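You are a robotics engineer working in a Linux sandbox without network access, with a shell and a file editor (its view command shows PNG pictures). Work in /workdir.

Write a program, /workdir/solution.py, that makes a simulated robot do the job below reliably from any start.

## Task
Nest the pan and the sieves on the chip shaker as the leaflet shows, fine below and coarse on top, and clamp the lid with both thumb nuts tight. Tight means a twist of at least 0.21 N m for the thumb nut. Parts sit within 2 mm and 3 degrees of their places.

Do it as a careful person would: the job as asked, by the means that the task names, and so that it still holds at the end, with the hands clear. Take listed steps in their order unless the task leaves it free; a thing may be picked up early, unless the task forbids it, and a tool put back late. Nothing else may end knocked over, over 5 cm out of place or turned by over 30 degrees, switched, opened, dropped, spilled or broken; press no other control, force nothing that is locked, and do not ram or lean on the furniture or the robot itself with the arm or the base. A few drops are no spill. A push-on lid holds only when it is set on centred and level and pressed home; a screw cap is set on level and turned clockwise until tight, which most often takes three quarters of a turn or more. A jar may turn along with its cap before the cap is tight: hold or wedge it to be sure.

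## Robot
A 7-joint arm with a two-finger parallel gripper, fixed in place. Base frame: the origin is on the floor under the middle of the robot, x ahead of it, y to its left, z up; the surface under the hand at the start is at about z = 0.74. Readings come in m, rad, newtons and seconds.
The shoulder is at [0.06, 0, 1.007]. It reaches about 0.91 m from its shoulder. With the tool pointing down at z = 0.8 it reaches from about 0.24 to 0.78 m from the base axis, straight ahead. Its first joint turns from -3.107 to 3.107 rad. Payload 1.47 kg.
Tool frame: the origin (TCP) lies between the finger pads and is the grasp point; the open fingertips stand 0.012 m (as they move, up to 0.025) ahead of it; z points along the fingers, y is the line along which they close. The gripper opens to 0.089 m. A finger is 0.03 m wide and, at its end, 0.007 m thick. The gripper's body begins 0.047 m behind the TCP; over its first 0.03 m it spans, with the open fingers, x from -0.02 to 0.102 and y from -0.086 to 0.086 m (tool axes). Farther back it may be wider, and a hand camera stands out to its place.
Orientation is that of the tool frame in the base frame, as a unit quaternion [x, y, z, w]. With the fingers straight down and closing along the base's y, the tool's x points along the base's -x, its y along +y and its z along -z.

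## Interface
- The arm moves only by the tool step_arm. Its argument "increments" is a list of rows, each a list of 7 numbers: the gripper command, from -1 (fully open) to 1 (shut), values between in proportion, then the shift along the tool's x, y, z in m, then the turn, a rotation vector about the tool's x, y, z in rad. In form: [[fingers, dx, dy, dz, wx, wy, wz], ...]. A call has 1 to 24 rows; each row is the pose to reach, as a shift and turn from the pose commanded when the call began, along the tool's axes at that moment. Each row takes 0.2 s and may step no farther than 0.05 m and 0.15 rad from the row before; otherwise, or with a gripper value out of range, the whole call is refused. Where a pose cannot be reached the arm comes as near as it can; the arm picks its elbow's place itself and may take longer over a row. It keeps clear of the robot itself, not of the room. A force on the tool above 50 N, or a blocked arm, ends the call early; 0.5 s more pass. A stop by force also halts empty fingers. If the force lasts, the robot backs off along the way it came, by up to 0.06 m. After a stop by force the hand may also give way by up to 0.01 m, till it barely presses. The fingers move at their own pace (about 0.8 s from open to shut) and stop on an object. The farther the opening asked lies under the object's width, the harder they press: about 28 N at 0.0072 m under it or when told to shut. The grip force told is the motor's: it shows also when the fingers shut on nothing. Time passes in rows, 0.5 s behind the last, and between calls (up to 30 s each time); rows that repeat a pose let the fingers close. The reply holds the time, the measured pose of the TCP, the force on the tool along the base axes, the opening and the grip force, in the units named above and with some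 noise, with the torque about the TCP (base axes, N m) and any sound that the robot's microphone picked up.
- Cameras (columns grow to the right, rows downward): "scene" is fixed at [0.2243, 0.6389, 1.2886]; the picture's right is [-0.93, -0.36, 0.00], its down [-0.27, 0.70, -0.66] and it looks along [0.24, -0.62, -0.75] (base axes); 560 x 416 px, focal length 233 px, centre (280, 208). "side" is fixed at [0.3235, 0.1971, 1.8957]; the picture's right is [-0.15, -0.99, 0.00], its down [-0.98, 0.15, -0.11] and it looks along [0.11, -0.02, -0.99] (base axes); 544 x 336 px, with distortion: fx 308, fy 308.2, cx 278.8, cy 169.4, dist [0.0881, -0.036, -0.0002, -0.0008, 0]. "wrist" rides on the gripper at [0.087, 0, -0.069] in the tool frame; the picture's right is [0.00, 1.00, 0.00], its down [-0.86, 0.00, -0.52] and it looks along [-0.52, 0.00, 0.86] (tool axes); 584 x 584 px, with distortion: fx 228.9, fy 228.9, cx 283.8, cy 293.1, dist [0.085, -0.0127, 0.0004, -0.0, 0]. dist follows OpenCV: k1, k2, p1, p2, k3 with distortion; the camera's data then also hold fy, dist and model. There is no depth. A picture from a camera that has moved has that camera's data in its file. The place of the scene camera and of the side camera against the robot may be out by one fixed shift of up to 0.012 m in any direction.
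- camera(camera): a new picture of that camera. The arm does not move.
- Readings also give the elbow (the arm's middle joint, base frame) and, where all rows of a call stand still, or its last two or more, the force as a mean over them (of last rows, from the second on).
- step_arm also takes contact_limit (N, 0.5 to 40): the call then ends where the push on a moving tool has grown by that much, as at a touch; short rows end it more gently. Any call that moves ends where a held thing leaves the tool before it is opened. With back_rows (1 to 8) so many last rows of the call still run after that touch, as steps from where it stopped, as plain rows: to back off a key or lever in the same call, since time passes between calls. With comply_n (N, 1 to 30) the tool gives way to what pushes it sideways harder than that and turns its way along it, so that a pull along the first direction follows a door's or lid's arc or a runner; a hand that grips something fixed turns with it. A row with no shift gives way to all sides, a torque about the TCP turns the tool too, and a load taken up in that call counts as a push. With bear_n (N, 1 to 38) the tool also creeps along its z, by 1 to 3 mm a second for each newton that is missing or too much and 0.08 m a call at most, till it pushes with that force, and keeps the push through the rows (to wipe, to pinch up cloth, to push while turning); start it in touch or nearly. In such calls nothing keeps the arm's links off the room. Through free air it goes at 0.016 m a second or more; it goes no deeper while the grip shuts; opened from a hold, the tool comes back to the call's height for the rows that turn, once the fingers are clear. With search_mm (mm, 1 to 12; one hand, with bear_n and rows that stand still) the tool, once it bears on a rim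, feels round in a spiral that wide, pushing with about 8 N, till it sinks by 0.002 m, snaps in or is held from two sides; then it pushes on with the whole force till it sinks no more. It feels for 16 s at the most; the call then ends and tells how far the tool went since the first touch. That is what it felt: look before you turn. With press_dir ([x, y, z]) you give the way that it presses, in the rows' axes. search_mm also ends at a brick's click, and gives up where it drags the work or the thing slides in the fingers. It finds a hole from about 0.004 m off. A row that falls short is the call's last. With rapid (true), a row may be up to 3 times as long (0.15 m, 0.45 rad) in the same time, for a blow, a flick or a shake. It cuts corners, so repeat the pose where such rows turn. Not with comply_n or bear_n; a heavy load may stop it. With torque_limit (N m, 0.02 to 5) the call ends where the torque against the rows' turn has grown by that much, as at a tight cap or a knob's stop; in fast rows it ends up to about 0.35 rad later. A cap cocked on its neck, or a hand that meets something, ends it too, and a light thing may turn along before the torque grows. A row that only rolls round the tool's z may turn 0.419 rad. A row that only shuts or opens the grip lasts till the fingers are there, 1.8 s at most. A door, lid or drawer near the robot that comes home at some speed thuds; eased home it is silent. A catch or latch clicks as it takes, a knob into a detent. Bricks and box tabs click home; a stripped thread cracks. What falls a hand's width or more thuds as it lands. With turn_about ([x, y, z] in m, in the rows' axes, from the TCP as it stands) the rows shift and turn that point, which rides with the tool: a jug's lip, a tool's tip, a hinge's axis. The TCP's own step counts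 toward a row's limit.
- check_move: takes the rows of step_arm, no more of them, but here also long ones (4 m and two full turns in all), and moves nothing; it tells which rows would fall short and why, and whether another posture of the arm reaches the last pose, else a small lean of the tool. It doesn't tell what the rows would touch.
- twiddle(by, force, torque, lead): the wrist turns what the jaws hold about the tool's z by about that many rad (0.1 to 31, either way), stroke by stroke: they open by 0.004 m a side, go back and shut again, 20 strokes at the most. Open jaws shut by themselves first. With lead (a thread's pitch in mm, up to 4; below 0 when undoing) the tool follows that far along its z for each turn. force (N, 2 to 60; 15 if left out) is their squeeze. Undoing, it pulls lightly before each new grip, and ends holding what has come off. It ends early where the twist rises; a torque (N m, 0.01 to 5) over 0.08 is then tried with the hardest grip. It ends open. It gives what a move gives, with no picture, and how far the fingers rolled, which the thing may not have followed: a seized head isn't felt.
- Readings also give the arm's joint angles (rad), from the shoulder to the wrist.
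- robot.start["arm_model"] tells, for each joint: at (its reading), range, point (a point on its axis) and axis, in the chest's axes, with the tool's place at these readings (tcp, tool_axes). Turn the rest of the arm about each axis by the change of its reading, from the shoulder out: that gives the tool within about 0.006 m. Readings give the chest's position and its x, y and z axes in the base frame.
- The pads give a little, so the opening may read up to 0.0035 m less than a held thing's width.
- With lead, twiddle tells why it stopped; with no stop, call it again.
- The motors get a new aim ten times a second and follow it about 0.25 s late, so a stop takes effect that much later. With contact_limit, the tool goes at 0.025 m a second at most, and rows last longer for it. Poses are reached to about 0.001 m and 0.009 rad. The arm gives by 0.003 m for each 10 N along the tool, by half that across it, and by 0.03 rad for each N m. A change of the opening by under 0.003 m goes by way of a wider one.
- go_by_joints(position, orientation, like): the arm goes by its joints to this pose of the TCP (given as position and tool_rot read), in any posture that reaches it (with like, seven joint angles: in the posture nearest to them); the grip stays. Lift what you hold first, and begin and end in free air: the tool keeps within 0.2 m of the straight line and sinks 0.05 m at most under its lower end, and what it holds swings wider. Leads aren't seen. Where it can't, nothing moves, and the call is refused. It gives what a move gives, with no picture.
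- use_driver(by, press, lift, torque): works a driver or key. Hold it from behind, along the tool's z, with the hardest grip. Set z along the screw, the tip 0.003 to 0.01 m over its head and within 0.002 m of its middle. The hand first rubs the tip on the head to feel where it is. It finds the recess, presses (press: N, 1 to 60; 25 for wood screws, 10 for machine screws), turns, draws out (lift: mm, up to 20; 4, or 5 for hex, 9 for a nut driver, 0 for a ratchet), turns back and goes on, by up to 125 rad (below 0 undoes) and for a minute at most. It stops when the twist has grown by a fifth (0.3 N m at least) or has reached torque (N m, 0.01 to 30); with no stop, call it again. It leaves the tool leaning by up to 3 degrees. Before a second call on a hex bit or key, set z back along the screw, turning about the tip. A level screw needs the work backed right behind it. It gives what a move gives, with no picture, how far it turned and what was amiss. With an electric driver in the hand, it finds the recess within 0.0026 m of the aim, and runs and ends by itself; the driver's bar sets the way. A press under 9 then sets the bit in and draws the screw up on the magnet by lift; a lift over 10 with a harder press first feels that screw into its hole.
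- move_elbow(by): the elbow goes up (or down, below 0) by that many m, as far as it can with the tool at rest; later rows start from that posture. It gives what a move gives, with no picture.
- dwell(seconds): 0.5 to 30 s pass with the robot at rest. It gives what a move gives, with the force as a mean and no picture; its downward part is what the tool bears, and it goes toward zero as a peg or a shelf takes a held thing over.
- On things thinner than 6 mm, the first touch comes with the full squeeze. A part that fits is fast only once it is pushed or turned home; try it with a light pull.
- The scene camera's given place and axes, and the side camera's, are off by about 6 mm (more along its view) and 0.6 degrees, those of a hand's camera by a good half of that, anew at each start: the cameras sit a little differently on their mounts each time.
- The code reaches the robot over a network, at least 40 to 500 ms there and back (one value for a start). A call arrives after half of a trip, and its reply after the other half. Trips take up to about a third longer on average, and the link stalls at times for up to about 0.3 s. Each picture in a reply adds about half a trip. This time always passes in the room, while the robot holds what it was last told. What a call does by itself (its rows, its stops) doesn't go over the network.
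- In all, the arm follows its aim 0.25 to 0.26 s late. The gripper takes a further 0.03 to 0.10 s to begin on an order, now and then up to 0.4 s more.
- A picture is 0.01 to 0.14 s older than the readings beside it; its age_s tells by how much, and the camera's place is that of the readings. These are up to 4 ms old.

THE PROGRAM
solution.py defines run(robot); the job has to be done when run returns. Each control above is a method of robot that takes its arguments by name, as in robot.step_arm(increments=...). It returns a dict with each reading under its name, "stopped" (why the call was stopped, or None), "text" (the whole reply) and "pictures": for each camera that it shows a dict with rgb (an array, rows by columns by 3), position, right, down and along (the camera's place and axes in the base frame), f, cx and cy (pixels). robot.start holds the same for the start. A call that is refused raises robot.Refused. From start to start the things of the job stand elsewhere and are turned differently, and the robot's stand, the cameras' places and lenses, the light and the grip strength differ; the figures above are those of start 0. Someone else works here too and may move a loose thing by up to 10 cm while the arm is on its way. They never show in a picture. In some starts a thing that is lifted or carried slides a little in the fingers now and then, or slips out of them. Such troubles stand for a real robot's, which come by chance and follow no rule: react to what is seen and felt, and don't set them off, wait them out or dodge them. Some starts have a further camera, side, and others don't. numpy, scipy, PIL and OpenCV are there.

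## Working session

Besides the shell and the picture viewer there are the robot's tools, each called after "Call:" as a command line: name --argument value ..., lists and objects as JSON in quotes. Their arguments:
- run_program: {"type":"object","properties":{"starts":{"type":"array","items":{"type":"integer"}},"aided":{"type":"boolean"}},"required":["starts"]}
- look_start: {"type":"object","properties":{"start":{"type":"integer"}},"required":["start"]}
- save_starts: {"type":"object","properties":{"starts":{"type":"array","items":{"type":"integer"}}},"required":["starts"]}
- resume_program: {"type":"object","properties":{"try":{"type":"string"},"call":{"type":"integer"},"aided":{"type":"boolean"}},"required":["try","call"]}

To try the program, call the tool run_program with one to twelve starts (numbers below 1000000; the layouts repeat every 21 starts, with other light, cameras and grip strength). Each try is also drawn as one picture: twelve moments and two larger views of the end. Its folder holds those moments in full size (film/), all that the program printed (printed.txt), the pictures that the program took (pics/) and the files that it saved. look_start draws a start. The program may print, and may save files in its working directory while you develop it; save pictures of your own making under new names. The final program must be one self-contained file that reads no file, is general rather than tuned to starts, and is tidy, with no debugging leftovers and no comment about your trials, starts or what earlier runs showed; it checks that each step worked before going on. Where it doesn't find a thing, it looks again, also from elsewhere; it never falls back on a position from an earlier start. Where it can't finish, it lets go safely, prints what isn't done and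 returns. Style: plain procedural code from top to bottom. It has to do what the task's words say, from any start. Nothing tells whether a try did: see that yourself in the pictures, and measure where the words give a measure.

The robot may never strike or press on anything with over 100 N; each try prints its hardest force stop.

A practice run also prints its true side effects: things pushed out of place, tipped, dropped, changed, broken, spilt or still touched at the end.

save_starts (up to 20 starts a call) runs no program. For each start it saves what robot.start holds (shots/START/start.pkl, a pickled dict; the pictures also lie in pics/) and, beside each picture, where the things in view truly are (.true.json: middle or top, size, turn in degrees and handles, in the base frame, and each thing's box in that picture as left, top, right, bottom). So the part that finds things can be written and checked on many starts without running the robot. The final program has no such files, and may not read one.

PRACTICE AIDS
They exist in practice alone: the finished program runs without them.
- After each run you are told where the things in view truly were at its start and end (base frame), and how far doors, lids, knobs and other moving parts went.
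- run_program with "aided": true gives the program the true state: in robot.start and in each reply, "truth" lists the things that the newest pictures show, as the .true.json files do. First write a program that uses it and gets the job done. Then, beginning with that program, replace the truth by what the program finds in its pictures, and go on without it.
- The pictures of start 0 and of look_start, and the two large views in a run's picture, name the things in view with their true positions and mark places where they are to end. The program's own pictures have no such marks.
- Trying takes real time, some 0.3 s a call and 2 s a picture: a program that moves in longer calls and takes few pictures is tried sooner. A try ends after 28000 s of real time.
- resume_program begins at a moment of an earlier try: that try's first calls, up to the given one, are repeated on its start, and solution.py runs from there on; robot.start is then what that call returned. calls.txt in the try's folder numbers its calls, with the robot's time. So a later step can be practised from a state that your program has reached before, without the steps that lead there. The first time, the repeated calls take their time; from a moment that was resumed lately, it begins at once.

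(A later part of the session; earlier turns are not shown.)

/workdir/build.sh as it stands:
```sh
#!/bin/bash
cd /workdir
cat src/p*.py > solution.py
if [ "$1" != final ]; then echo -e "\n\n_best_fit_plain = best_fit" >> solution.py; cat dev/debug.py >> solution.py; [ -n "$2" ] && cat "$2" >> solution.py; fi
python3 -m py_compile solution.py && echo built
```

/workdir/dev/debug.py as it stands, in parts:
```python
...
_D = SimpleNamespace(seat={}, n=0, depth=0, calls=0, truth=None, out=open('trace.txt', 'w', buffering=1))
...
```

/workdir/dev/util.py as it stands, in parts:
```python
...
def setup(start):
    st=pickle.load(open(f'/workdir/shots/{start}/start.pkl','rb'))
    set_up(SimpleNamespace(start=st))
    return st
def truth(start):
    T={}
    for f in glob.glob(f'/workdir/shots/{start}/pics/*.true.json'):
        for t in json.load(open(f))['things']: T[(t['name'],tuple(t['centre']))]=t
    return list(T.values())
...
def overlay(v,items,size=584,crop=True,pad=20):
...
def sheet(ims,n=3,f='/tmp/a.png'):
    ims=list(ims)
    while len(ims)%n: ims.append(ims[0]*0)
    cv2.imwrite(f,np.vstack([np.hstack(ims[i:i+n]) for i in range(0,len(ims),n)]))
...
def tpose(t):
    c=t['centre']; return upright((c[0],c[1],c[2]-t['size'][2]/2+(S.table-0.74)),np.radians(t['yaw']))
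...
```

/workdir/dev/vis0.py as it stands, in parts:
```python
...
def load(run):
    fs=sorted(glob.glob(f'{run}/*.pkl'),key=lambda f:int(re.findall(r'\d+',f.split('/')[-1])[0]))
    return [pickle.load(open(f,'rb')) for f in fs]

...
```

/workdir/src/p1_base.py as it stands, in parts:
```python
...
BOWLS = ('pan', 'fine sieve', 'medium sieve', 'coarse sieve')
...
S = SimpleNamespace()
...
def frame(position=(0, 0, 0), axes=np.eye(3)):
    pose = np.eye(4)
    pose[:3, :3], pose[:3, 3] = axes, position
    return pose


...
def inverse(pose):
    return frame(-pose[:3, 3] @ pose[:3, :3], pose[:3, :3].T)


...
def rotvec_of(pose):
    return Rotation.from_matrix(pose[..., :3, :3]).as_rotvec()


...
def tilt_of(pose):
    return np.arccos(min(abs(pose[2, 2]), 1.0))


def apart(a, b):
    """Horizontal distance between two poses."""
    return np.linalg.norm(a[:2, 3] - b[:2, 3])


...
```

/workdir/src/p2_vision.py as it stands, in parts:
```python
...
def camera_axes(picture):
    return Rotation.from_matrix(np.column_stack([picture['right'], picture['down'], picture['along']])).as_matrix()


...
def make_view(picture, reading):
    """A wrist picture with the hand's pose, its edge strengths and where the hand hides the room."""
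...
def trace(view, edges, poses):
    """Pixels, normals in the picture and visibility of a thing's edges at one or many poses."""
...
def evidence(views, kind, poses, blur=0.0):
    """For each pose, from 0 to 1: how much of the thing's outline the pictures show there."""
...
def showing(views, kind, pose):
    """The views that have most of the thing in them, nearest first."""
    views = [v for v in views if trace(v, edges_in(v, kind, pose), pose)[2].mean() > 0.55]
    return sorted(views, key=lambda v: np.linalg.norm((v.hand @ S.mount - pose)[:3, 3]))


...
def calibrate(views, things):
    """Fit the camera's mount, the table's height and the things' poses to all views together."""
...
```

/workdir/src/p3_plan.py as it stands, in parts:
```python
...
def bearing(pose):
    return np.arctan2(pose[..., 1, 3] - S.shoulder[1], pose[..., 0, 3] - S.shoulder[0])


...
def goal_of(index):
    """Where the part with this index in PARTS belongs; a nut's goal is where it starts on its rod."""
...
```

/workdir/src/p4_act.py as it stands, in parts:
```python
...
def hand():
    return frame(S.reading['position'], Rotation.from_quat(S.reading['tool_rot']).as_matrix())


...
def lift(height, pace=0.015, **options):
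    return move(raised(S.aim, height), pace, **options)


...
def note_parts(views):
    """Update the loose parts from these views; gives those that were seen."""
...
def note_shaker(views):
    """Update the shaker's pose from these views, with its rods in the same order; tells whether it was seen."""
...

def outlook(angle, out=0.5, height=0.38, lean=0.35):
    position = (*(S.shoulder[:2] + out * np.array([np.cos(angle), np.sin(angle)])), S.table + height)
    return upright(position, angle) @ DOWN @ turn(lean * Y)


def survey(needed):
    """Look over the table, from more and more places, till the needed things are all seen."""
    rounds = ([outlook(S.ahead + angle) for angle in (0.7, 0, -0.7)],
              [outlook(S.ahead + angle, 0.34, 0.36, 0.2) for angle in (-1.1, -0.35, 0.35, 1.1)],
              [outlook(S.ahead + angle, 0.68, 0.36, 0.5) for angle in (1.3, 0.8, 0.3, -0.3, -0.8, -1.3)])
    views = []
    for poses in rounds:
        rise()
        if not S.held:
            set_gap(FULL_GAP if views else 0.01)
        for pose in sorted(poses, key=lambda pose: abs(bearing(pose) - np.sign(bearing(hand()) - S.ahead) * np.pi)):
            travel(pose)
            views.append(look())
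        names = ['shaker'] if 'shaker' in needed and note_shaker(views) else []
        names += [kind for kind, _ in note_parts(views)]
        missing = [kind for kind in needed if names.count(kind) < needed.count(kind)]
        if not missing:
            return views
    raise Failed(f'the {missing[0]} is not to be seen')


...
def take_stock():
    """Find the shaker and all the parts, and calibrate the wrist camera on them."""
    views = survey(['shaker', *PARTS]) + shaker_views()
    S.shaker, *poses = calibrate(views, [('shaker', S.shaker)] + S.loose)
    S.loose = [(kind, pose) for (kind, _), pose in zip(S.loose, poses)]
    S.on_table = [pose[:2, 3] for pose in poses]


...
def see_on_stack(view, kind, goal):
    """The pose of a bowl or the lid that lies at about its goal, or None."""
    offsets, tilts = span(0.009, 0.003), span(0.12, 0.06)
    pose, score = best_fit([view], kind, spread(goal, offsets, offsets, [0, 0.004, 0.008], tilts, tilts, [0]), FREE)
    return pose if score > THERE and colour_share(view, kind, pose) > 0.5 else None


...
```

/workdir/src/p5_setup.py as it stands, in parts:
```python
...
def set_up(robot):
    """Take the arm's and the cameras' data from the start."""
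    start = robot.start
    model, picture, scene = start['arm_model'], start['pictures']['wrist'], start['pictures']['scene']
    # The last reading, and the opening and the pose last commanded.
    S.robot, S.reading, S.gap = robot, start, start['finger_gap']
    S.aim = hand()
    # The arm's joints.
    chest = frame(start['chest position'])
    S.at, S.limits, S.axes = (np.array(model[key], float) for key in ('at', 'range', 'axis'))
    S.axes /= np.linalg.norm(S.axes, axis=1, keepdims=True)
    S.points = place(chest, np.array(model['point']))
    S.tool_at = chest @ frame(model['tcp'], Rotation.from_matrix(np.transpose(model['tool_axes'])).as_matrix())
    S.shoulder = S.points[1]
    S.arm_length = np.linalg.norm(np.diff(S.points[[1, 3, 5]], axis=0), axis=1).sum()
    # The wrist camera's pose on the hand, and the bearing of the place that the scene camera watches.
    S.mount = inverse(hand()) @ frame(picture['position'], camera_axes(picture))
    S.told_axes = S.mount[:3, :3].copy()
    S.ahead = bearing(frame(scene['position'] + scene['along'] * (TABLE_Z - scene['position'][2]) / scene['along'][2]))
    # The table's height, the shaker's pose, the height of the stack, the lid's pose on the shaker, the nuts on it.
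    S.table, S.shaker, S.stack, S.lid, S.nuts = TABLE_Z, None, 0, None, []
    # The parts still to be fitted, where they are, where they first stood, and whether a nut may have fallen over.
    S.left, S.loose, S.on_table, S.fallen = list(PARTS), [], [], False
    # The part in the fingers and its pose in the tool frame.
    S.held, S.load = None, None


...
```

View /workdir/runs/030_start61/film.png

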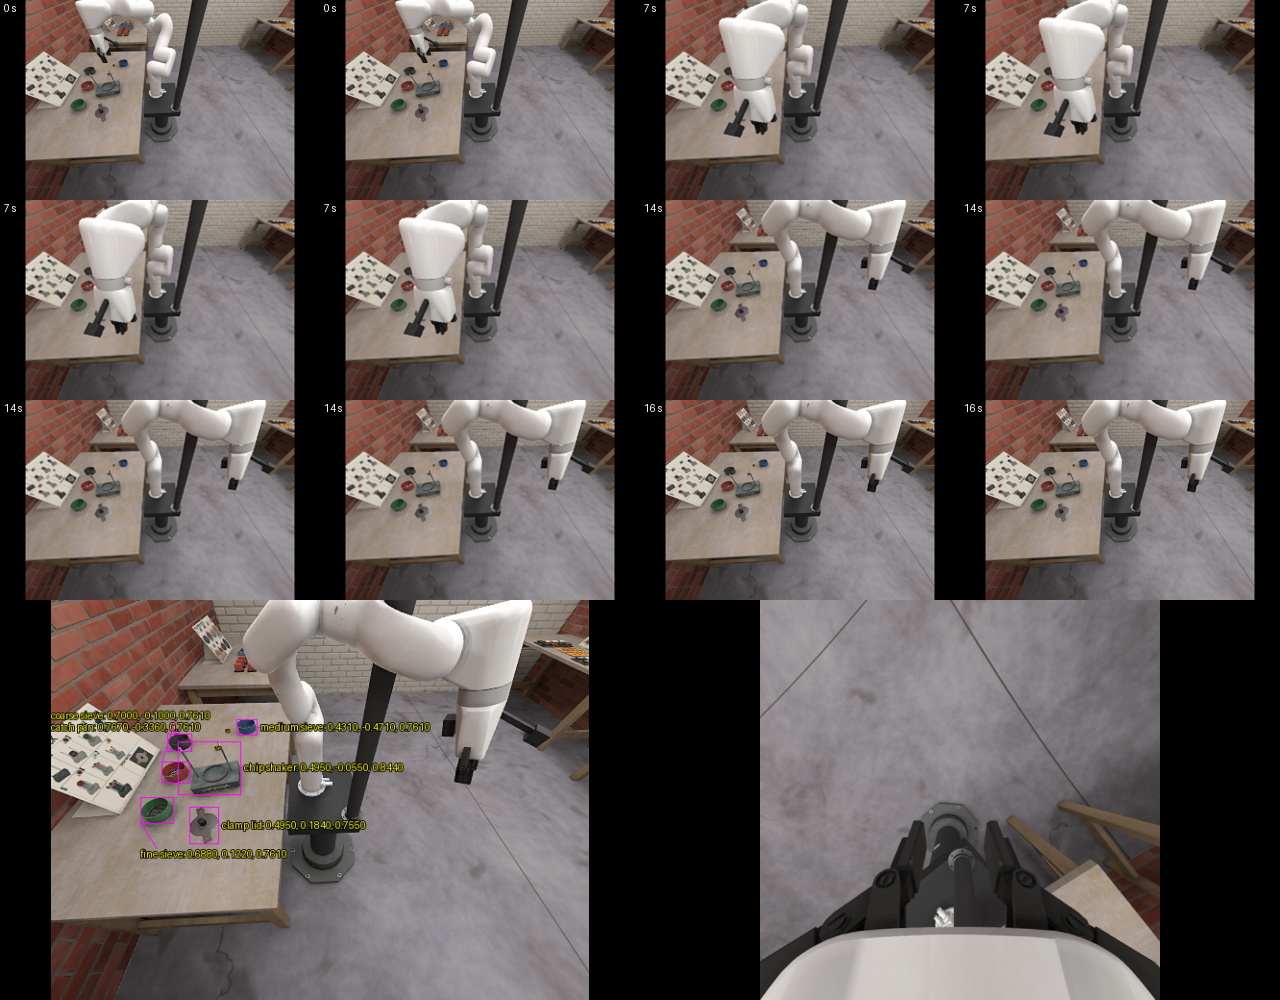

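```bash
cd /workdir; python3 - <<'E'
exec(open('/workdir/dev/util.py').read())
for s in range(21):
    st=setup(s); T=truth(s)
    b=[np.arctan2(t['centre'][1],t['centre'][0]-0.06) for t in T]
    print(s,'hand',np.round(st['position'],2),f'{bearing(hand()):.2f} ahead {S.ahead:.2f} things {min(b):.2f} {max(b):.2f} mid {(min(b)+max(b))/2:.2f}')
for f in sorted(glob.glob('runs/0[23]*/pics/000_scene.json')):
    j=json.load(open(f)); p,a=np.array(j['position']),np.array(j['along']); q=p+a*(0.74-p[2])/a[2]
    s=int(f.split('start')[1].split('/')[0])
    if s>=21: print(s,s%21,np.round(q[:2],2),round(np.arctan2(q[1],q[0]-.06),2),end=' | ')
E
```

```text
0 hand [0.43 0.01 1.01] 0.02 ahead 0.50 things -0.51 0.98 mid 0.24
1 hand [0.16 0.48 1.05] 1.36 ahead 1.02 things 0.12 1.32 mid 0.72
2 hand [ 0.29 -0.42  1.05] -1.08 ahead -0.82 things -0.99 0.16 mid -0.42
3 hand [ 0.4  -0.34  1.04] -0.78 ahead 0.08 things -0.92 0.37 mid -0.28
4 hand [ 0.43 -0.31  1.02] -0.69 ahead -0.81 things -1.28 -0.23 mid -0.75
5 hand [ 0.45 -0.11  1.11] -0.28 ahead 0.02 things -1.00 0.15 mid -0.42
6 hand [ 0.31 -0.28  1.05] -0.85 ahead -0.13 things -0.92 0.20 mid -0.36
7 hand [ 0.45 -0.07  1.03] -0.19 ahead -0.83 things -1.50 -0.45 mid -0.98
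8 hand [ 0.44 -0.3   1.01] -0.67 ahead -0.66 things -0.89 0.24 mid -0.33
9 hand [0.38 0.08 1.08] 0.24 ahead 0.33 things -0.60 0.63 mid 0.01
10 hand [0.38 0.26 1.1 ] 0.69 ahead -0.16 things -0.69 0.57 mid -0.06
11 hand [0.45 0.11 1.01] 0.28 ahead -0.60 things -0.96 0.04 mid -0.46
12 hand [0.47 0.26 1.02] 0.56 ahead -0.06 things -0.78 0.41 mid -0.19
13 hand [0.39 0.24 1.08] 0.62 ahead 0.46 things -0.54 0.75 mid 0.11
14 hand [0.41 0.27 1.08] 0.67 ahead 0.17 things -0.40 0.64 mid 0.12
15 hand [ 0.47 -0.24  1.03] -0.52 ahead 0.04 things -0.74 0.36 mid -0.19
16 hand [0.45 0.29 1.01] 0.63 ahead -0.01 things -0.63 0.69 mid 0.03
17 hand [0.4  0.29 1.06] 0.71 ahead 0.23 things -0.47 0.64 mid 0.08
18 hand [ 0.38 -0.32  1.02] -0.79 ahead -0.88 things -0.99 0.25 mid -0.37
19 hand [0.38 0.26 1.09] 0.67 ahead -0.13 things -0.90 0.40 mid -0.25
20 hand [0.24 0.31 1.07] 1.06 ahead 0.16 things -0.46 0.83 mid 0.18
21 0 [0.48 0.05] 0.13 | 22 1 [0.47 0.38] 0.75 | 23 2 [ 0.54 -0.32] -0.58 | 24 3 [ 1.46 -0.47] -0.32 | 25 4 [ 0.32 -0.37] -0.96 | 26 5 [0.35 0.17] 0.53 | 31 10 [ 0.23 -0.06] -0.36 | 37 16 [ 0.64 -0.18] -0.3 | 40 19 [ 0.53 -0.05] -0.1 | 41 20 [ 0.55 -0.16] -0.33 | 42 0 [0.65 0.1 ] 0.17 | 43 1 [0.62 0.46] 0.69 | 44 2 [ 0.41 -0.13] -0.35 | 45 3 [ 0.87 -0.28] -0.34 | 46 4 [ 0.54 -0.5 ] -0.8 | 47 5 [ 0.9  -0.14] -0.16 | 48 6 [ 0.72 -0.26] -0.37 | 49 7 [ 0.31 -0.3 ] -0.88 | 50 8 [ 0.17 -0.  ] -0.02 | 51 9 [0.28 0.12] 0.51 | 44 2 [ 0.41 -0.13] -0.35 | 45 3 [ 0.87 -0.28] -0.34 | 47 5 [ 0.9  -0.14] -0.16 | 50 8 [ 0.17 -0.  ] -0.02 | 54 12 [ 0.77 -0.38] -0.5 | 59 17 [0.41 0.16] 0.43 | 60 18 [ 0.86 -0.21] -0.26 | 61 19 [0.02 0.08] 2.03 | 62 20 [0.19 0.21] 1.01 | 63 0 [0.8  0.28] 0.36 | 64 1 [0.73 0.6 ] 0.73 | 65 2 [ 0.57 -0.09] -0.18 | 66 3 [ 0.93 -0.31] -0.34 | 67 4 [ 0.35 -0.36] -0.89 | 68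 5 [0.81 0.13] 0.17 | 69 6 [ 0.41 -0.16] -0.43 | 70 7 [ 0.11 -0.47] -1.46 | 71 8 [ 0.31 -0.05] -0.19 | 
```

```bash
cd /workdir; python3 t26.py 'runs/028*' 'runs/029*' | cut -c1-150; cat t22.py
```

```text
028_start40  1,-1 0,0 1,0 0,0 0,-1 | run 0,0 0,0 0,0 0,0 0,0 0,0 | tight 0,0 0,0 0,0 0,0 0,0 0,0
028_start41  1,0 0,0 1,0 0,0 1,1 | run 0,0 0,0 0,0 0,0 0,0 0,0 | tight 0,0 0,0 0,0 0,0 0,0 0,0
028_start42  0,0 1,0 1,-1 0,0 1,1 | run 0,0 0,0 -1,0 0,0 0,0 0,0 | tight 0,0 0,0 0,0 0,0 0,0 0,0
028_start43  0,0 0,1 0,1 0,1 0,0 | run 0,0 0,0 0,0 0,0 0,0 0,0 | tight 0,0 0,0 0,0 0,0 0,0 0,0
028_start45  0,-1 1,-1 1,0 0,-1 1,0 | run 0,0 0,0 0,0 0,0 0,0 0,0 | tight 0,0 0,0 0,0 0,0 0,-1 0,0
028_start46  1,-1 1,0 1,-1 1,-1 -1,0 | run -1,0 -1,0 -1,0 -1,0 -1,0 1,0 | tight 0,0 0,0 0,0 0,0 0,0 0,0
028_start48  0,0 1,0 1,0 1,0 0,0 | run 0,0 0,0 0,0 0,0 0,0 0,0 | tight 0,0 0,0 0,0 0,0 0,0 0,0
028_start49  0,-1 0,-1 0,0 0,1 1,0 | run -1,0 -1,0 0,0 0,0 0,0 0,0 | tight 0,0 0,0 0,0 0,0 0,0 0,0
028_start50  1,0 1,-1 0,0 0,0 0,-1 | run 0,0 0,1 0,0 0,0 0,1 0,0 | tight 0,0 0,0 0,0 0,0 0,0 0,0
028_start51  0,-1 1,-1 0,-1 0,0 1,0 | run 0,0 0,0 0,0 0,0 0,0 0,0 | tight 0,0 0,0 0,0 0,0 0,0 0,0
029_start44  -1,-1 0,0 0,-1 0,0 -1,-1 | run 0,0 0,0 0,0 0,0 0,0 0,0 | tight 0,0 0,0 0,0 0,0 0,0 0,0
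029_start45  1,-1 1,-1 0,-1 0,0 1,0 | run 0,1 0,0 1,0 0,0 0,0 0,0 | tight 0,0 0,0 0,0 0,0 0,0 0,0
029_start47  1,0 0,0 1,0 1,0 0,0 | run 0,0 0,0 0,0 0,0 0,0 0,0 | tight 0,0 0,0 0,0 0,0 0,0 0,0
029_start50  1,0 1,0 1,0 1,0 1,0 | run 0,0 0,0 0,0 0,0 -1,0 0,0 | tight 0,0 0,0 0,0 0,0 0,0 0,0
029_start54  1,0 1,0 0,0 1,0 0,-1 | run 0,0 0,0 0,0 0,0 0,0 0,0 | tight 0,0 0,0 0,0 0,0 0,0 0,0
029_start59  0,0 0,0 0,-1 0,-1 1,0 | run 0,0 0,0 0,0 0,0 0,0 0,0 | tight 0,0 0,0 0,0 0,0 0,0 0,0
a rms radial [0.82 0.78 0.78 0.54 0.82]
b rms radial [0.78 0.74 0.74 0.48 0.85]
c rms radial [0.78 0.74 0.74 0.48 0.89]
flip run [0.09 0.09 0.09 0.03 0.09 0.03] tight [0.   0.   0.   0.   0.03 0.  ]
import pickle,glob,sys,numpy as np
for run in sys.argv[1:]:
    print(run)
    last={}
    for f in sorted(glob.glob(f'runs/{run}/v*.pkl')):
        d=pickle.load(open(f,'rb')); T=d['truth']
        if not T or d['S']['stack']==0: continue
        sh=[t for t in T if 'shaker' in t['name']]
        if sh: c=np.array(sh[0]['centre'][:2]); 
        s=''
        for t in T:
            if 'shaker' in t['name']: continue
            o=np.array(t['centre'][:2])-c
            if np.linalg.norm(o)<0.01 and t['centre'][2]<0.96:
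                s+=f" {t['name'][:6]}({o[0]*1000:.0f},{o[1]*1000:.0f},{t['centre'][2]*1000:.0f},t{t['tilt']})"
        print(f[-8:-4], f"{d['state']['t']:.0f}", d['where'][-4:-2], s)
```

```bash
cd /workdir; cat > t37.py <<'E'
import re,glob,sys,pickle,numpy as np
np.set_printoptions(precision=2,suppress=True,linewidth=200)
rows=[]
for run in sorted(sum((glob.glob(a) for a in sys.argv[1:]),[])):
    L=open(run+'/trace.txt').read().split('\n')
    cur={}; goal=None; out=[]; sh=None
    for l in L:
        if ' look ' in l:
            for name,x,y,z in re.findall(r'(catch pan|\w+ sieve|clamp lid|chip shaker)\[(\S+), (\S+), (\S+)\]',l): cur[name]=np.array([float(x),float(y)])
        m=re.search(r'< bring = <(\S+) (\S+)',l)
        if m: goal=np.array([float(m[1]),float(m[2])])
        m=re.search(r'> stack \[(\d)',l)
        if m: idx=int(m[1])
        m=re.search(r'< stack = <(\S+) (\S+)',l)
        if m and 'chip shaker' in cur:
            seen=np.array([float(m[1]),float(m[2])]); name=['catch pan','fine sieve','medium sieve','coarse sieve','clamp lid'][idx]
            c=cur['chip shaker']; r=(c-[.06,0])/np.linalg.norm(c-[.06,0]); R=np.array([r,[-r[1],r[0]]])*1000
            rows.append([idx,*R@(goal-c),*R@(seen-goal),*R@(seen-cur[name]),*R@(cur[name]-c)])
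            out.append(R@(seen-goal))
    if out: print(run[5:],'goal-true',np.array(rows[-1][1:3]),'seen-goal',*np.round(out,1))
A=np.array(rows)
print('cols: goal-true | seen-goal | seen-truepart | truepart-trueshaker (radial, tangential)')
for i in range(5): print(i,'mean',A[A[:,0]==i,1:].mean(0),'sd',A[A[:,0]==i,1:].std(0))
E
python3 t37.py 'runs/02[3689]*' 2>&1 | tail -26 | cut -c1-170
```

```text
cols: goal-true | seen-goal | seen-truepart | truepart-trueshaker (radial, tangential)
Traceback (most recent call last):
  File "/workdir/t37.py", line 23, in <module>
    for i in range(5): print(i,'mean',A[A[:,0]==i,1:].mean(0),'sd',A[A[:,0]==i,1:].std(0))
                                        ~^^^^^
IndexError: too many indices for array: array is 1-dimensional, but 2 were indexed
```

```bash
cd /workdir; grep -E "bring|stack" runs/029_start45/trace.txt | head -6 | cut -c1-150; grep -m3 "chip shaker" runs/029_start45/trace.txt | cut -c1-200; sed -i "s/r'< bring = <(\\\\S+) (\\\\S+)'/r'< bring += <(\\\\S+) (\\\\S+)'/; s/r'< stack = </r'< stack += </" t37.py; grep -n "bring\|< stack" t37.py; python3 t37.py 'runs/02[3689]*' 2>&1 | tail -26 | cut -c1-170
```

```text
  52.0 #24   > bring_closer []
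  78.9 #36    > stack [0]
  78.9 #36     > bring [0]
  81.0 #38     < bring  = <0.6789 -0.2915 0.7851 y-78.4 t0.0>
  92.2 #45     < see_on_stack  = <0.6788 -0.2919 0.7854 y-78.4 t0.0>
  92.2 #45    < stack  = <0.6788 -0.2919 0.7854 y-78.4 t0.0>
   6.9 #4      look 0  chip shaker[0.678, -0.291, 0.844]y101.0t0 catch pan[0.397, -0.44, 0.761]y130.0t0 fine sieve[0.635, 0.22, 0.761]y-12.0t0 medium sieve[0.643, -0.588, 0.761]y-147.0t0 coarse sieve[
10:        m=re.search(r'< bring += <(\S+) (\S+)',l)
14:        m=re.search(r'< stack += <(\S+) (\S+)',l)
026_start7 goal-true [ 0.44 -0.07] seen-goal [0.3 0. ] [0.5 0.3] [0.2 0.2] [0.8 0.1] [ 0.4 -0. ]
026_start8 goal-true [0.48 0.12] seen-goal [0.  0.5] [0.3 0.3] [-0.5 -0.5] [-0.7 -0.9] [-0.2 -0.9]
028_start40 goal-true [ 0.26 -0.47] seen-goal [ 0.6 -0.5] [ 0.6 -0.3] [-0.6  0.8] [0.  0.6] [-0.3 -0.1]
028_start41 goal-true [ 0.59 -0.15] seen-goal [ 0.7 -0.3] [-0.3 -0.1] [ 0.8 -0.8] [-0.3 -0.1] [0.3 0.1]
028_start42 goal-true [0.12 0.08] seen-goal [-0.4 -0.2] [0.6 0.7] [0.5 0.6] [0.2 0.2] [-0.2  0.5]
028_start43 goal-true [0.34 0.13] seen-goal [-0.2 -0.1] [0.6 0.8] [-0.1  0.2] [0.3 0.3] [-0.1 -0.2]
028_start44 goal-true [-0.45 -0.54] seen-goal [0.1 0.3] [ 0.3 -0.4]
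028_start45 goal-true [ 1.11 -0.47] seen-goal [-0.1 -0.4] [ 0.4 -0. ] [-0.2  0.1] [ 0.1 -0.5] [-0.4  0. ]
028_start46 goal-true [0.27 0.31] seen-goal [0.1 0. ] [-0.1 -0.3] [0.4 0.4] [ 0.6 -0.2] [-0.5 -0.6]
028_start47 goal-true [0.06 0.13] seen-goal [0.4 0.1] [ 0.2 -0.9]
028_start48 goal-true [ 0.26 -0.12] seen-goal [-0.4 -0.4] [-0.7  0.8] [-0.4  0.8] [ 0.2 -0.2] [-0.4  0.6]
028_start49 goal-true [-0.37 -0.35] seen-goal [0.2 0.8] [ 0.4 -0.1] [ 0.7 -0.1] [-0.3  0.5] [0.5 0.6]
028_start50 goal-true [0.2  0.73] seen-goal [ 0.4 -0.3] [ 0.6 -0. ] [-0.1  0.1] [-0.1  0.1] [ 0.1 -0.5]
028_start51 goal-true [-0.06 -0.7 ] seen-goal [-0.1 -0.2] [ 0.3 -0.1] [ 0.4 -0.1] [-0.3 -0. ] [0.2 0.3]
029_start44 goal-true [-0.45 -0.54] seen-goal [ 0.5 -0.3] [0.  0.3] [0.4 0.1] [-0.3  0.2] [0.1 0.1]
029_start45 goal-true [ 1.03 -0.07] seen-goal [ 0.1 -0.4] [ 0.5 -0.6] [ 0.1 -0.6] [-0.4 -0.3] [-0.2  0.4]
029_start47 goal-true [0.09 0.04] seen-goal [-0.2  0.3] [0.1 0.3] [ 0.3 -0.2] [ 0.  -0.6] [-0.5 -0.5]
029_start50 goal-true [0.05 0.86] seen-goal [0.6 0.3] [0.8 0.4] [ 0.2 -0.4] [ 0.1 -0.1] [-0.2 -0.2]
029_start54 goal-true [0.27 0.12] seen-goal [ 0.4 -0.1] [-0.3 -0.5] [-0.2  0.5] [ 0.6 -0.3] [-0.7 -0.9]
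029_start59 goal-true [-0.08 -0.49] seen-goal [ 0.5 -0.3] [-0.3  0.5] [ 0.1 -0.1] [-0.1 -0.3] [0.6 0.6]
cols: goal-true | seen-goal | seen-truepart | truepart-trueshaker (radial, tangential)
0 mean [ 0.16 -0.07  0.11  0.01 -0.21 -0.01  0.49 -0.05] sd [0.4  0.39 0.43 0.39 0.36 0.37 0.68 0.65]
1 mean [ 0.16 -0.07  0.18  0.12  0.    0.03  0.34  0.02] sd [0.4  0.39 0.39 0.41 0.55 0.46 0.65 0.68]
2 mean [ 0.19 -0.06  0.11  0.04 -0.13 -0.06  0.42  0.04] sd [0.39 0.39 0.39 0.43 0.46 0.31 0.57 0.63]
3 mean [ 0.19 -0.06  0.12 -0.07 -0.04 -0.2   0.35  0.06] sd [0.39 0.39 0.38 0.38 0.42 0.42 0.49 0.66]
4 mean [ 0.19 -0.06 -0.13 -0.09 -0.32 -0.04  0.38 -0.11] sd [0.39 0.39 0.37 0.46 0.4  0.51 0.5  0.7 ]
```

```bash
cd /workdir; cat > t38.py <<'E'
# offsets of the stacked parts, from the pictures of a run without trace
exec(open('dev/util.py').read())
run=sys.argv[1]; s=int(run.split('start')[1])
st=setup(s%21); told=S.mount.copy()
files=sorted(glob.glob(f'runs/{run}/pics/*_wrist.json'))
def view(f,gap):
    j=json.load(open(f)); pic={k:(np.array(v) if isinstance(v,list) else v) for k,v in j.items()}
    pic['rgb']=cv2.imread(f[:-4]+'png')[...,::-1].copy()
    h=frame(pic['position'],camera_axes(pic))@inverse(told)
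    v=make_view(pic,dict(position=h[:3,3],finger_gap=gap)); v.rgb=pic['rgb']; return v
n=int(sys.argv[2])
V=[view(f,0.01) for f in files[1:1+n]]
note_shaker(V[:n-3]); note_parts(V[:n-3])
S.shaker,*poses=calibrate(V,[('shaker',S.shaker)]+S.loose)
print(S.shaker[:3,3],S.table,S.mount[:3,3])
for f in files[1+n:60]:
    v=view(f,0.03); h=v.hand
    if apart(h,S.shaker)<0.07 and h[2,3]<1.01:
        out=''
        for i,k in enumerate(BOWLS):
            g=goal_of(i); d=h[2,3]-g[2,3]
            if 0.08<d<0.14:
                p=see_on_stack(v,k,g)
                if p is not None: out+=f' {k} {np.round((p-g)[:3,3]*1000,1)} t{tilt_of(p):.3f}'
        print(f[-14:-11],h[:3,3],out)
E
python3 t38.py 030_start66 6
```

```text
[ 0.6832 -0.2924  0.734 ] 0.7340026275050787 [ 0.0896  0.0011 -0.0651]
050 [ 0.6315 -0.2988  0.8485] 
069 [ 0.6319 -0.301   0.8797]  pan [-3.1  1.   0.9] t0.002
089 [ 0.6376 -0.3133  0.8778]  pan [-2.9  1.   8.3] t0.144
099 [ 0.6385 -0.3166  0.9096]  fine sieve [-1.6  1.   0.7] t0.003
130 [ 0.6359 -0.3128  0.9181] 
138 [ 0.6383 -0.3158  0.9486]  medium sieve [-1.9  0.3  0.7] t0.001
155 [ 0.6498 -0.2522  0.9499] 
162 [ 0.65   -0.2525  0.9785]  coarse sieve [-1.4  1.5  0.9] t0.004
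180 [ 0.683  -0.2919  0.9916] 
```

Call:
save_starts --starts '[66,61]'

```text
shots/66: start.pkl, pics/000_scene.true.json, pics/000_wrist.true.json, pics/000_side.true.json
shots/61: start.pkl, pics/000_scene.true.json, pics/000_wrist.true.json, pics/000_side.true.json
```

```bash
cd /workdir; cat > dev/replay.py <<'E'
exec(open('dev/util.py').read())
def open_run(run):
    s=int(run.split('start')[1])
    import os
    setup(s if os.path.exists(f'shots/{s}') else s%21); S.told=S.mount.copy()
    return s,sorted(glob.glob(f'runs/{run}/pics/*_wrist.json'))
def rview(f,gap):
    j=json.load(open(f)); pic={k:(np.array(v) if isinstance(v,list) else v) for k,v in j.items()}
    pic['rgb']=cv2.imread(f[:-4]+'png')[...,::-1].copy()
    h=frame(pic['position'],camera_axes(pic))@inverse(S.told)
    v=make_view(pic,dict(position=h[:3,3],finger_gap=gap)); v.rgb=pic['rgb']; return v
E
cat > t39.py <<'E'
exec(open('dev/replay.py').read())
s,files=open_run(sys.argv[1]); n=6
V=[rview(f,0.01) for f in files[1:1+n]]
note_shaker(V[:n-3]); note_parts(V[:n-3])
things=[('shaker',S.shaker)]+S.loose
T=[tpose(t) for t in truth(s%21)]
def show(poses):
    print('table',round(S.table,4),'mount',((inverse(S.told)@S.mount)[:3,3]*1000).round(1),np.degrees(rotvec_of(inverse(S.told)@S.mount)).round(2))
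    for (k,_),p in zip(things,poses):
        t=min(T,key=lambda t:apart(t,p))
        print(' ',k.ljust(13),((p-t)[:2,3]*1000).round(1),[f'{V.index(v)}:{evidence([v],k,p[None])[0]:.2f}' for v in showing(V,k,p)])
poses=[p for k,p in things]; show(poses)
for it in range(3):
    poses=calibrate(V,[(k,p) for (k,_),p in zip(things,poses)]); show(poses)
    if it==0: sheet([overlay(v,[(k,p) for (k,_),p in zip(things,poses)],size=480,crop=False) for v in V])
E
python3 t39.py 030_start66
```

```text
table 0.74 mount [0. 0. 0.] [0. 0. 0.]Traceback (most recent call last):
  File "/workdir/t39.py", line 12, in <module>
    poses=[p for k,p in things]; show(poses)
                                 ~~~~^^^^^^^
  File "/workdir/t39.py", line 11, in show
    print(' ',k.ljust(13),((p-t)[:2,3]*1000).round(1),[f'{V.index(v)}:{evidence([v],k,p[None])[0]:.2f}' for v in showing(V,k,p)])
                                                          ~~~~~~~^^^
ValueError: The truth value of an array with more than one element is ambiguous. Use a.any() or a.all()
```

```bash
cd /workdir; sed -i 's/{V.index(v)}/{[w is v for w in V].index(True)}/' t39.py; python3 t39.py 030_start66
```

```text
table 0.74 mount [0. 0. 0.] [0. 0. 0.]
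  shaker        [-0.7  2.4] ['1:0.67', '0:0.61']
  pan           [-0.8  2. ] ['0:0.73', '5:0.67', '1:0.75', '4:0.79', '2:0.82', '3:0.81']
  fine sieve    [ 0.8 -1. ] ['2:0.70', '4:0.68', '3:0.66', '1:0.76']
  medium sieve  [-1.3  2.6] ['0:0.70', '1:0.76']
  coarse sieve  [-0.8  0.6] ['4:0.72', '1:0.73', '2:0.76', '5:0.72', '3:0.74', '0:0.72']
  nut           [-0.5  2.7] ['4:0.83', '5:0.78', '1:0.85', '2:0.83', '0:0.76', '3:0.66']
  nut           [0.8 2.9] ['5:0.80', '4:0.82', '1:0.84', '0:0.78', '2:0.80', '3:0.61']
table 0.7342 mount [ 2.1 -5.8  1.3] [-0.01 -0.09 -0.08]
  shaker        [ 5.1 -1.4] ['1:0.68', '0:0.66']
  pan           [ 3.6 -1.1] ['5:0.75', '0:0.79', '1:0.79', '4:0.78', '2:0.81', '3:0.80']
  fine sieve    [5.  0.8] ['2:0.73', '4:0.75', '3:0.72', '1:0.75']
  medium sieve  [ 4.5 -2.7] ['0:0.75', '1:0.76']
  coarse sieve  [ 5.1 -0.2] ['4:0.72', '1:0.75', '2:0.76', '5:0.75', '3:0.76', '0:0.75']
  nut           [ 3.6 -0. ] ['4:0.85', '5:0.78', '1:0.85', '2:0.84', '0:0.79', '3:0.78']
  nut           [ 4.  -0.7] ['5:0.81', '4:0.83', '1:0.84', '0:0.80', '2:0.82', '3:0.78']
table 0.734 mount [ 2.1 -6.   1.4] [-0.02 -0.09 -0.08]
  shaker        [ 5.2 -1.5] ['1:0.68', '0:0.66']
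  pan           [ 3.7 -1.2] ['5:0.75', '0:0.79', '1:0.79', '4:0.78', '2:0.81', '3:0.80']
  fine sieve    [5.  0.9] ['2:0.73', '4:0.75', '3:0.72', '1:0.75']
  medium sieve  [ 4.6 -2.8] ['0:0.75', '1:0.76']
  coarse sieve  [ 5.1 -0.2] ['4:0.72', '1:0.75', '2:0.76', '5:0.75', '3:0.76', '0:0.76']
  nut           [3.6 0. ] ['4:0.85', '5:0.78', '1:0.85', '2:0.84', '0:0.79', '3:0.79']
  nut           [ 4.  -0.7] ['5:0.81', '4:0.83', '1:0.84', '0:0.80', '2:0.82', '3:0.78']
table 0.7339 mount [ 2.1 -6.1  1.5] [-0.02 -0.09 -0.08]
  shaker        [ 5.3 -1.5] ['1:0.68', '0:0.66']
  pan           [ 3.7 -1.2] ['5:0.75', '0:0.79', '1:0.79', '4:0.78', '2:0.81', '3:0.80']
  fine sieve    [5.1 0.9] ['2:0.73', '4:0.75', '3:0.72', '1:0.75']
  medium sieve  [ 4.6 -2.9] ['0:0.75', '1:0.76']
  coarse sieve  [ 5.2 -0.2] ['4:0.72', '1:0.75', '2:0.76', '5:0.75', '3:0.76', '0:0.76']
  nut           [3.6 0. ] ['4:0.85', '5:0.78', '1:0.85', '2:0.84', '0:0.79', '3:0.79']
  nut           [ 4.1 -0.7] ['5:0.81', '4:0.84', '1:0.84', '0:0.80', '2:0.82', '3:0.78']
```

```bash
cd /workdir; sed -i 's/; n=6$/; n=int(sys.argv[2])/; s/V=\[rview(f,0.01) for f in files\[1:1+n\]\]/V=[rview(f,0.01 if i<3 or n==6 else 0.089) for i,f in enumerate(files[1:1+n])]/; s/for it in range(3)/for it in range(1)/' t39.py
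cat >> t39.py <<'E'
S.shaker=poses[0]
for f in files[1+n:60]:
    v=rview(f,0.03); h=v.hand
    if apart(h,S.shaker)<0.07 and h[2,3]<1.01:
        out=''
        for i,k in enumerate(BOWLS):
            g=goal_of(i); d=h[2,3]-g[2,3]
            if 0.088<d<0.1:
                p=see_on_stack(v,k,g)
                if p is not None: out+=f' {k} {np.round((p-g)[:3,3]*1000,1)} t{tilt_of(p):.3f}'
        print(f[-14:-11],h[:3,3],out)
print(S.shaker[:3,3])
E
python3 t39.py 030_start66 10 | tail -19 | cut -c1-170
```

```text
table 0.7391 mount [ 1.6 -3.2 -1.8] [-0.03 -0.09 -0.17]
  shaker        [2.9 0.7] ['8:0.76', '9:0.66', '7:0.69', '1:0.68', '0:0.65']
  pan           [3. 1.] ['5:0.75', '0:0.79', '8:0.80', '9:0.77', '6:0.76', '1:0.80', '4:0.78', '2:0.82', '3:0.81']
  fine sieve    [2.5 1. ] ['2:0.72', '4:0.75', '3:0.72', '1:0.75', '8:0.75']
  medium sieve  [3.2 0.2] ['9:0.78', '0:0.75', '1:0.76']
  coarse sieve  [2.9 0.7] ['4:0.73', '8:0.77', '7:0.76', '1:0.75', '2:0.76', '5:0.75', '3:0.76', '0:0.75']
  lid           [2.  0.9] ['4:0.77', '5:0.74', '7:0.77', '3:0.76', '8:0.65']
  nut           [2.9 0.5] ['7:0.81', '9:0.80', '5:0.81', '8:0.80', '4:0.84', '1:0.84', '0:0.80', '6:0.80', '2:0.82', '3:0.78']
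  nut           [2.2 1. ] ['9:0.81', '7:0.85', '4:0.85', '5:0.78', '8:0.79', '1:0.85', '2:0.84', '0:0.79', '3:0.79', '6:0.78']
050 [ 0.6338 -0.2988  0.8488] 
069 [ 0.6343 -0.301   0.88  ]  pan [-0.5 -0.2  0. ] t0.002
089 [ 0.6399 -0.3127  0.8781]  pan [1.2 8.2 1.2] t0.116
099 [ 0.6407 -0.316   0.9099]  fine sieve [ 0.8 -0.2 -0.2] t0.003
130 [ 0.6381 -0.3122  0.9184] 
138 [ 0.6405 -0.3152  0.9489]  medium sieve [ 0.4 -0.8 -0.2] t0.002
155 [ 0.6486 -0.2502  0.9502]  medium sieve [-1.3 -0.5  3.4] t0.027
162 [ 0.6489 -0.2505  0.9788]  coarse sieve [ 0.1 -0.6 -0.1] t0.004
180 [ 0.6836 -0.2896  0.9919] 
[ 0.6809 -0.2903  0.7391]
```

```bash
cd /workdir; python3 - <<'E'
exec(open('dev/replay.py').read())
s,files=open_run('030_start66')
cams=[l.split() for l in open('runs/030_start66/calls.txt') if 'camera' in l]
for f,c in zip(files[1:46],cams):
    j=json.load(open(f)); pic={k:(np.array(v) if isinstance(v,list) else v) for k,v in j.items()}
    h=frame(pic['position'],camera_axes(pic))@inverse(S.told)
    print(f[-14:-11],c[0],h[:3,3].round(3),end=' | ')
print(len(files),len(cams))
E
```

```text
005 4 [ 0.317 -0.431  1.12 ] | 007 6 [ 0.534 -0.167  1.121] | 010 8 [0.532 0.178 1.121] | 014 11 [0.309 0.237 1.1  ] | 016 13 [0.404 0.007 1.1  ] | 019 15 [ 0.326 -0.215  1.101] | 022 17 [ 0.106 -0.339  1.101] | 025 19 [ 0.631 -0.271  1.031] | 027 21 [ 0.633 -0.268  1.03 ] | 030 23 [ 0.63  -0.267  1.031] | 033 25 [ 0.363 -0.471  1.03 ] | 038 29 [ 0.361 -0.466  0.837] | 044 34 [ 0.358 -0.463  0.838] | 047 37 [ 0.635 -0.302  1.029] | 050 39 [ 0.634 -0.299  0.849] | 069 55 [ 0.634 -0.301  0.88 ] | 073 58 [0.65  0.172 1.029] | 077 61 [0.652 0.176 0.84 ] | 083 66 [0.651 0.173 0.836] | 086 69 [ 0.638 -0.315  1.029] | 089 71 [ 0.64  -0.313  0.878] | 099 80 [ 0.641 -0.316  0.91 ] | 104 84 [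 0.594 -0.568  1.029] | 109 88 [ 0.597 -0.562  0.839] | 116 94 [ 0.492 -0.453  0.844] | 119 97 [ 0.657 -0.332  1.029] | 122 99 [ 0.631 -0.269  1.049] | 124 101 [ 0.634 -0.267  1.049] | 126 103 [ 0.631 -0.265  1.05 ] | 130 106 [ 0.638 -0.312  0.918] | 138 113 [ 0.641 -0.315  0.949] | 141 116 [0.634 0.041 1.029] | 143 118 [0.632 0.04  0.839] | 149 123 [0.636 0.04  0.838] | 152 126 [ 0.65  -0.251  1.029] | 155 128 [ 0.649 -0.25   0.95 ] | 162 135 [ 0.649 -0.25   0.979] | 166 138 [ 0.357 -0.014  1.029] | 169 141 [ 0.356 -0.015  0.833] | 175 146 [ 0.356 -0.014  0.83 ] | 178 149 [ 0.683 -0.289  1.029] | 180 151 [ 0.684 -0.29   0.992] | 188 158 [ 0.683 -0.289  1.016] | 192 162 [ 0.41  -0.217  1.03 ] | 196 165 [ 0.412 -0.216  0.826] | 85 84
```

```bash
cd /workdir; cat > t40.py <<'E'
import re,glob,sys,numpy as np,collections
names=['catch pan','fine sieve','medium sieve','coarse sieve','clamp lid']
C=collections.Counter(); re_n=0
for run in sorted(sum((glob.glob(a) for a in sys.argv[1:]),[])):
    L=open(run+'/trace.txt').read().split('\n'); cur={}; out=''
    for l in L:
        if ' look ' in l:
            for name,x,y,z in re.findall(r'(catch pan|\w+ sieve|clamp lid|chip shaker)\[(\S+), (\S+), (\S+)\]',l): cur[name]=np.array([float(x),float(y)])*1000
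        m=re.search(r'> stack \[(\d)',l)
        if m: idx=int(m[1]); before=dict(cur); calls=0
        if '> insert' in l: calls=0
        if "'contact_limit'" in l and 'calls' in dir(): calls+=1
        if re.search(r'shaker_stays.*False',l): out+=' [remeasured]'
        if re.search(r'< stack += <',l) and idx and names[idx-1] in cur:
            d=np.round(cur[names[idx-1]]-before[names[idx-1]]); C[(calls,int(np.abs(d).max()))]+=1
            if np.abs(d).max()>0: out+=f' {idx}:c{calls} {np.round(before[names[idx-1]]-cur["chip shaker"])}->{np.round(cur[names[idx-1]]-cur["chip shaker"])}'
    if out: print(run[5:],out)
print(sorted(C.items()))
E
python3 t40.py 'runs/02[3689]*' | cut -c1-200
```

```text
023_start22  3:c1 [2. 1.]->[1. 1.] [remeasured]
023_start23  [remeasured] 3:c1 [ 0. -1.]->[0. 0.]
023_start24  [remeasured] 2:c1 [ 0. -1.]->[1. 0.]
023_start25  1:c1 [ 0. -1.]->[-1. -1.]
023_start26  1:c1 [-1.  0.]->[0. 0.] 2:c5 [1. 1.]->[0. 1.]
023_start31  1:c3 [0. 0.]->[ 1. -1.] 2:c1 [1. 0.]->[0. 0.] 4:c1 [ 0. -1.]->[0. 0.]
023_start37  1:c5 [-1.  1.]->[0. 0.] 2:c7 [0. 1.]->[0. 0.]
026_start13  1:c1 [1. 0.]->[0. 1.] 3:c8 [0. 0.]->[0. 1.]
026_start14  1:c3 [0. 0.]->[-1.  0.] 4:c2 [ 0. -1.]->[0. 0.]
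026_start7  [remeasured]
026_start8  1:c6 [0. 1.]->[ 0. -1.] [remeasured]
028_start40  1:c3 [ 1. -1.]->[0. 0.] 2:c3 [ 1. -1.]->[1. 0.] 3:c6 [0. 0.]->[1. 0.]
028_start41  3:c1 [ 1. -1.]->[1. 0.]
028_start42  3:c3 [1. 1.]->[ 1. -1.]
028_start43  3:c3 [0. 0.]->[0. 1.]
028_start44  1:c1 [-2.  1.]->[-1.  0.]
028_start45  [remeasured] 3:c1 [0. 0.]->[1. 0.]
028_start46  2:c1 [0. 0.]->[1. 0.]
028_start47  1:c5 [1. 0.]->[-1.  1.]
028_start48  1:c7 [ 0. -1.]->[0. 0.] 2:c2 [0. 1.]->[1. 0.] 3:c3 [0. 1.]->[1. 0.]
028_start49  1:c8 [0. 1.]->[ 0. -1.]
028_start50  1:c3 [ 1. -1.]->[1. 0.] [remeasured] 3:c3 [1. 0.]->[0. 0.]
028_start51  3:c1 [1. 0.]->[ 0. -1.]
029_start44  1:c7 [ 0. -1.]->[-1. -1.]
029_start45  1:c1 [ 1. -1.]->[1. 0.] [remeasured]
029_start47  1:c3 [0. 0.]->[1. 0.] 2:c3 [1. 1.]->[0. 0.]
029_start50  [remeasured]
029_start54  2:c3 [0. 0.]->[1. 0.] 3:c3 [1. 1.]->[0. 0.]
029_start59  1:c3 [1. 0.]->[0. 0.]
[((1, 0), 69), ((1, 1), 14), ((2, 1), 2), ((3, 0), 5), ((3, 1), 13), ((3, 2), 1), ((4, 0), 1), ((5, 0), 5), ((5, 1), 2), ((5, 2), 1), ((6, 1), 1), ((6, 2), 1), ((7, 0), 2), ((7, 1), 3), ((8, 1), 1), (
```

```bash
cd /workdir; for r in 023_start22 023_start23 023_start24 026_start7 026_start8 028_start45 028_start50 029_start45 029_start50; do echo -n "$r: "; grep -E "< bring  =|shaker_stays.*False" runs/$r/trace.txt | head -7 | sed -E 's/.*shaker_stays.*/RE/; s/.*= <(\S+) (\S+) .*/\1,\2/' | tr '\n' ' '; grep -B30 -m1 -E "shaker_stays.*False" runs/$r/trace.txt | grep -E "best_fit" | sed -n '2p;$p' | sed -E 's/.*= \[<(\S+) (\S+) \S+ (\S+).*, (\S+)\]/[\1,\2 \3 s\4]/' | tr '\n' ' '; echo; done
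```

```text
023_start22: 0.4837,0.2931 0.4837,0.2931 0.4837,0.2931 0.4837,0.2931 0.4837,0.2931 RE 0.5339,0.3447 [0.6569,0.3864 y83.0 s0.8250] [0.4843,0.2932 y45.9 s0.7115] 
023_start23: 0.4695,-0.3674 0.4695,-0.3674 0.4695,-0.3674 RE 0.4695,-0.3674 0.4695,-0.3674 0.5413,-0.3733 [0.7626,-0.0760 y15.0 s0.7540] [0.4694,-0.3674 y-4.7 s0.6403] 
023_start24: 0.6787,-0.2912 0.6787,-0.2912 RE 0.6787,-0.2912 0.6787,-0.2912 0.6787,-0.2912 0.6931,-0.3617 [0.6561,-0.5924 y-119.4 s0.7782] [0.6788,-0.2912 y-78.5 s0.6610] 
026_start7: 0.4122,-0.4894 0.4122,-0.4894 0.4122,-0.4894 0.4122,-0.4894 0.4122,-0.4894 0.4646,-0.4400 RE [0.1152,-0.5796 y-88.5 s0.8107] [0.4105,-0.4881 y43.3 s0.6652] 
026_start8: 0.3834,-0.4023 0.3834,-0.4023 0.3834,-0.4023 RE 0.3834,-0.4023 0.3834,-0.4023 0.3834,-0.4023 [0.7373,-0.5881 y29.5 s0.7916] [0.3833,-0.4022 y12.8 s0.6263] 
028_start45: 0.6788,-0.2919 0.6788,-0.2919 RE 0.6788,-0.2919 0.6788,-0.2919 0.6788,-0.2919 0.6931,-0.3624 [0.6558,-0.5937 y-120.2 s0.7569] [0.6788,-0.2913 y-78.5 s0.6146] 
028_start50: 0.3837,-0.4017 0.3837,-0.4017 RE 0.3837,-0.4017 0.3837,-0.4017 0.3837,-0.4017 0.4540,-0.3859 [0.7371,-0.5861 y29.7 s0.7769] [0.3837,-0.4016 y12.6 s0.6185] 
029_start45: 0.6789,-0.2915 0.6789,-0.2915 RE 0.6789,-0.2915 0.6789,-0.2915 0.6789,-0.2915 0.6933,-0.3620 [0.6827,-0.2936 y-33.6 s0.7517] [0.6788,-0.2910 y-78.7 s0.6056] 
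029_start50: 0.3837,-0.4015 0.3837,-0.4015 RE 0.3837,-0.4015 0.3837,-0.4015 0.3837,-0.4015 0.4539,-0.3857 [0.3838,-0.4007 y-32.1 s0.7541] [0.3836,-0.4013 y12.7 s0.6257] 
```

```bash
cd /workdir; python3 - <<'E'
def sub(f,a,b):
    s=open(f).read(); assert s.count(a)==1,(f,a,s.count(a)); open(f,'w').write(s.replace(a,b))
p='src/p4_act.py'
sub(p,'''    rounds = ([outlook(S.ahead + angle) for angle in (0.7, 0, -0.7)],
              [outlook(S.ahead + angle, 0.34, 0.36, 0.2) for angle in (-1.1, -0.35, 0.35, 1.1)],
              [outlook(S.ahead + angle, 0.68, 0.36, 0.5) for angle in (1.3, 0.8, 0.3, -0.3, -0.8, -1.3)])
''','''    rounds = ([outlook(angle, 0.50, 0.38, 0.35) for angle in np.linspace(-1.0, 1.0, 4)],
              [outlook(angle, 0.34, 0.36, 0.20) for angle in np.linspace(-1.2, 1.2, 5)],
              [outlook(angle, 0.68, 0.36, 0.50) for angle in np.linspace(-1.3, 1.3, 6)])
''')
sub(p,'''        for pose in sorted(poses, key=lambda pose: abs(bearing(pose) - np.sign(bearing(hand()) - S.ahead) * np.pi)):
''','''        for pose in poses[::-1] if bearing(hand()) > 0 else poses:
''')
sub(p,'''def outlook(angle, out=0.5, height=0.38, lean=0.35):
''','''def outlook(angle, out, height, lean):
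    """A pose to look from: at this bearing, distance from the shoulder and height, leaning away from the robot."""
''')
p='src/p5_setup.py'
sub(p,'''    model, picture, scene = start['arm_model'], start['pictures']['wrist'], start['pictures']['scene']
''','''    model, picture = start['arm_model'], start['pictures']['wrist']
''')
sub(p,'''    # The wrist camera's pose on the hand, and the bearing of the place that the scene camera watches.
''','''    # The wrist camera's pose on the hand.
''')
s=open(p).read(); import re
s=re.sub(r"    S\.ahead = .*\n","",s); open(p,'w').write(s)
sub(p,"""    \"\"\"Take the arm's and the cameras' data from the start.\"\"\"""","""    \"\"\"Take the arm's and the wrist camera's data from the start.\"\"\"""")
E
grep -n ahead src/*.py; cat dev/ex15.py; cat > dev/ex16.py <<'E'


def do_job():
    lift(max(0, S.table + 0.36 - hand()[2, 3]), 0.03)
    take_stock()
    T = list(_D.truth)
    err = []
    for kind, pose in [('shaker', S.shaker)] + S.loose:
        d = min(((pose[:2, 3] - t[1][:2]) * 1000 for t in T if kind.split()[0] in t[0]), key=np.linalg.norm)
        err.append(np.linalg.norm(d))
    print('err', np.round(err, 1), 'table', round(S.table, 4))
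E
./build.sh dbg dev/ex16.py
```

```text
src/p1_base.py:119:    """How far the fingertips stand ahead of the TCP."""

def _truth(kind):
    T = []
    for cam in S.robot.start['pictures']:
        T += S.robot.camera(camera=cam)['truth']; _D.calls += 1
    key = {'pan': 'catch pan', 'lid': 'clamp lid', 'nut': 'thumb nut'}.get(kind, kind)
    return sorted({(tuple(t['centre']), t['tilt']) for t in T if t['name'] == key})

def _drop(index, rng):
    kind = S.held
    way = way_to_put(kind, goal_of(index), inverse(S.load))
    share = rng.uniform(0.05, 0.3)
    if share:
        change = inverse(S.aim) @ way.hover
        w = np.concatenate([change[:3, 3], rotvec_of(change)])
        n = int(max(np.linalg.norm(w[:3]) / 0.025, np.linalg.norm(w[3:]) / 0.14)) + 1
        rows = [[1.0 if k < share * n else 0.0, *(w * k / n).tolist()] for k in range(1, min(n, int(share * n) + 3, 24) + 1)]
        rows[-1][0] = 0.0
        aim = nudged(S.aim, rows[-1][1:])
    else:
        rows, aim = [[0.0] + [0.0] * 6] * 2, S.aim
    S.held = None; S.gap = FULL_GAP / 2
    command('step_arm', aim, increments=rows)
    S.loose.append((kind, upright((*(hand() @ S.load)[:2, 3], S.table))))
    S.robot.dwell(seconds=2); _D.calls += 1
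    S.fallen |= kind == 'nut'
    _log('DROP', kind, round(share, 2), _truth(kind)); print('DROP', kind, round(share, 2), _truth(kind))
    return _truth(kind)


_drops = {5: 0, 6: 0}
def fit_part(index):
    fetch(PARTS[index], goal_of(index), goal_of(index))
    if index >= 5 and _drops[index] < 3:
        T = _drop(index, np.random.default_rng(int(abs(S.shaker[0, 3]) * 1e5) + index * 10 + _drops[index]))
        _drops[index] += 3 if any(t[1] > 45 for t in T) else 1
        raise Lost
    return start_nut(index) if PARTS[index] == 'nut' else stack(index)
_trace('fit_part')
built
```

```bash
cd /workdir; ./build.sh
```

```text
built
```

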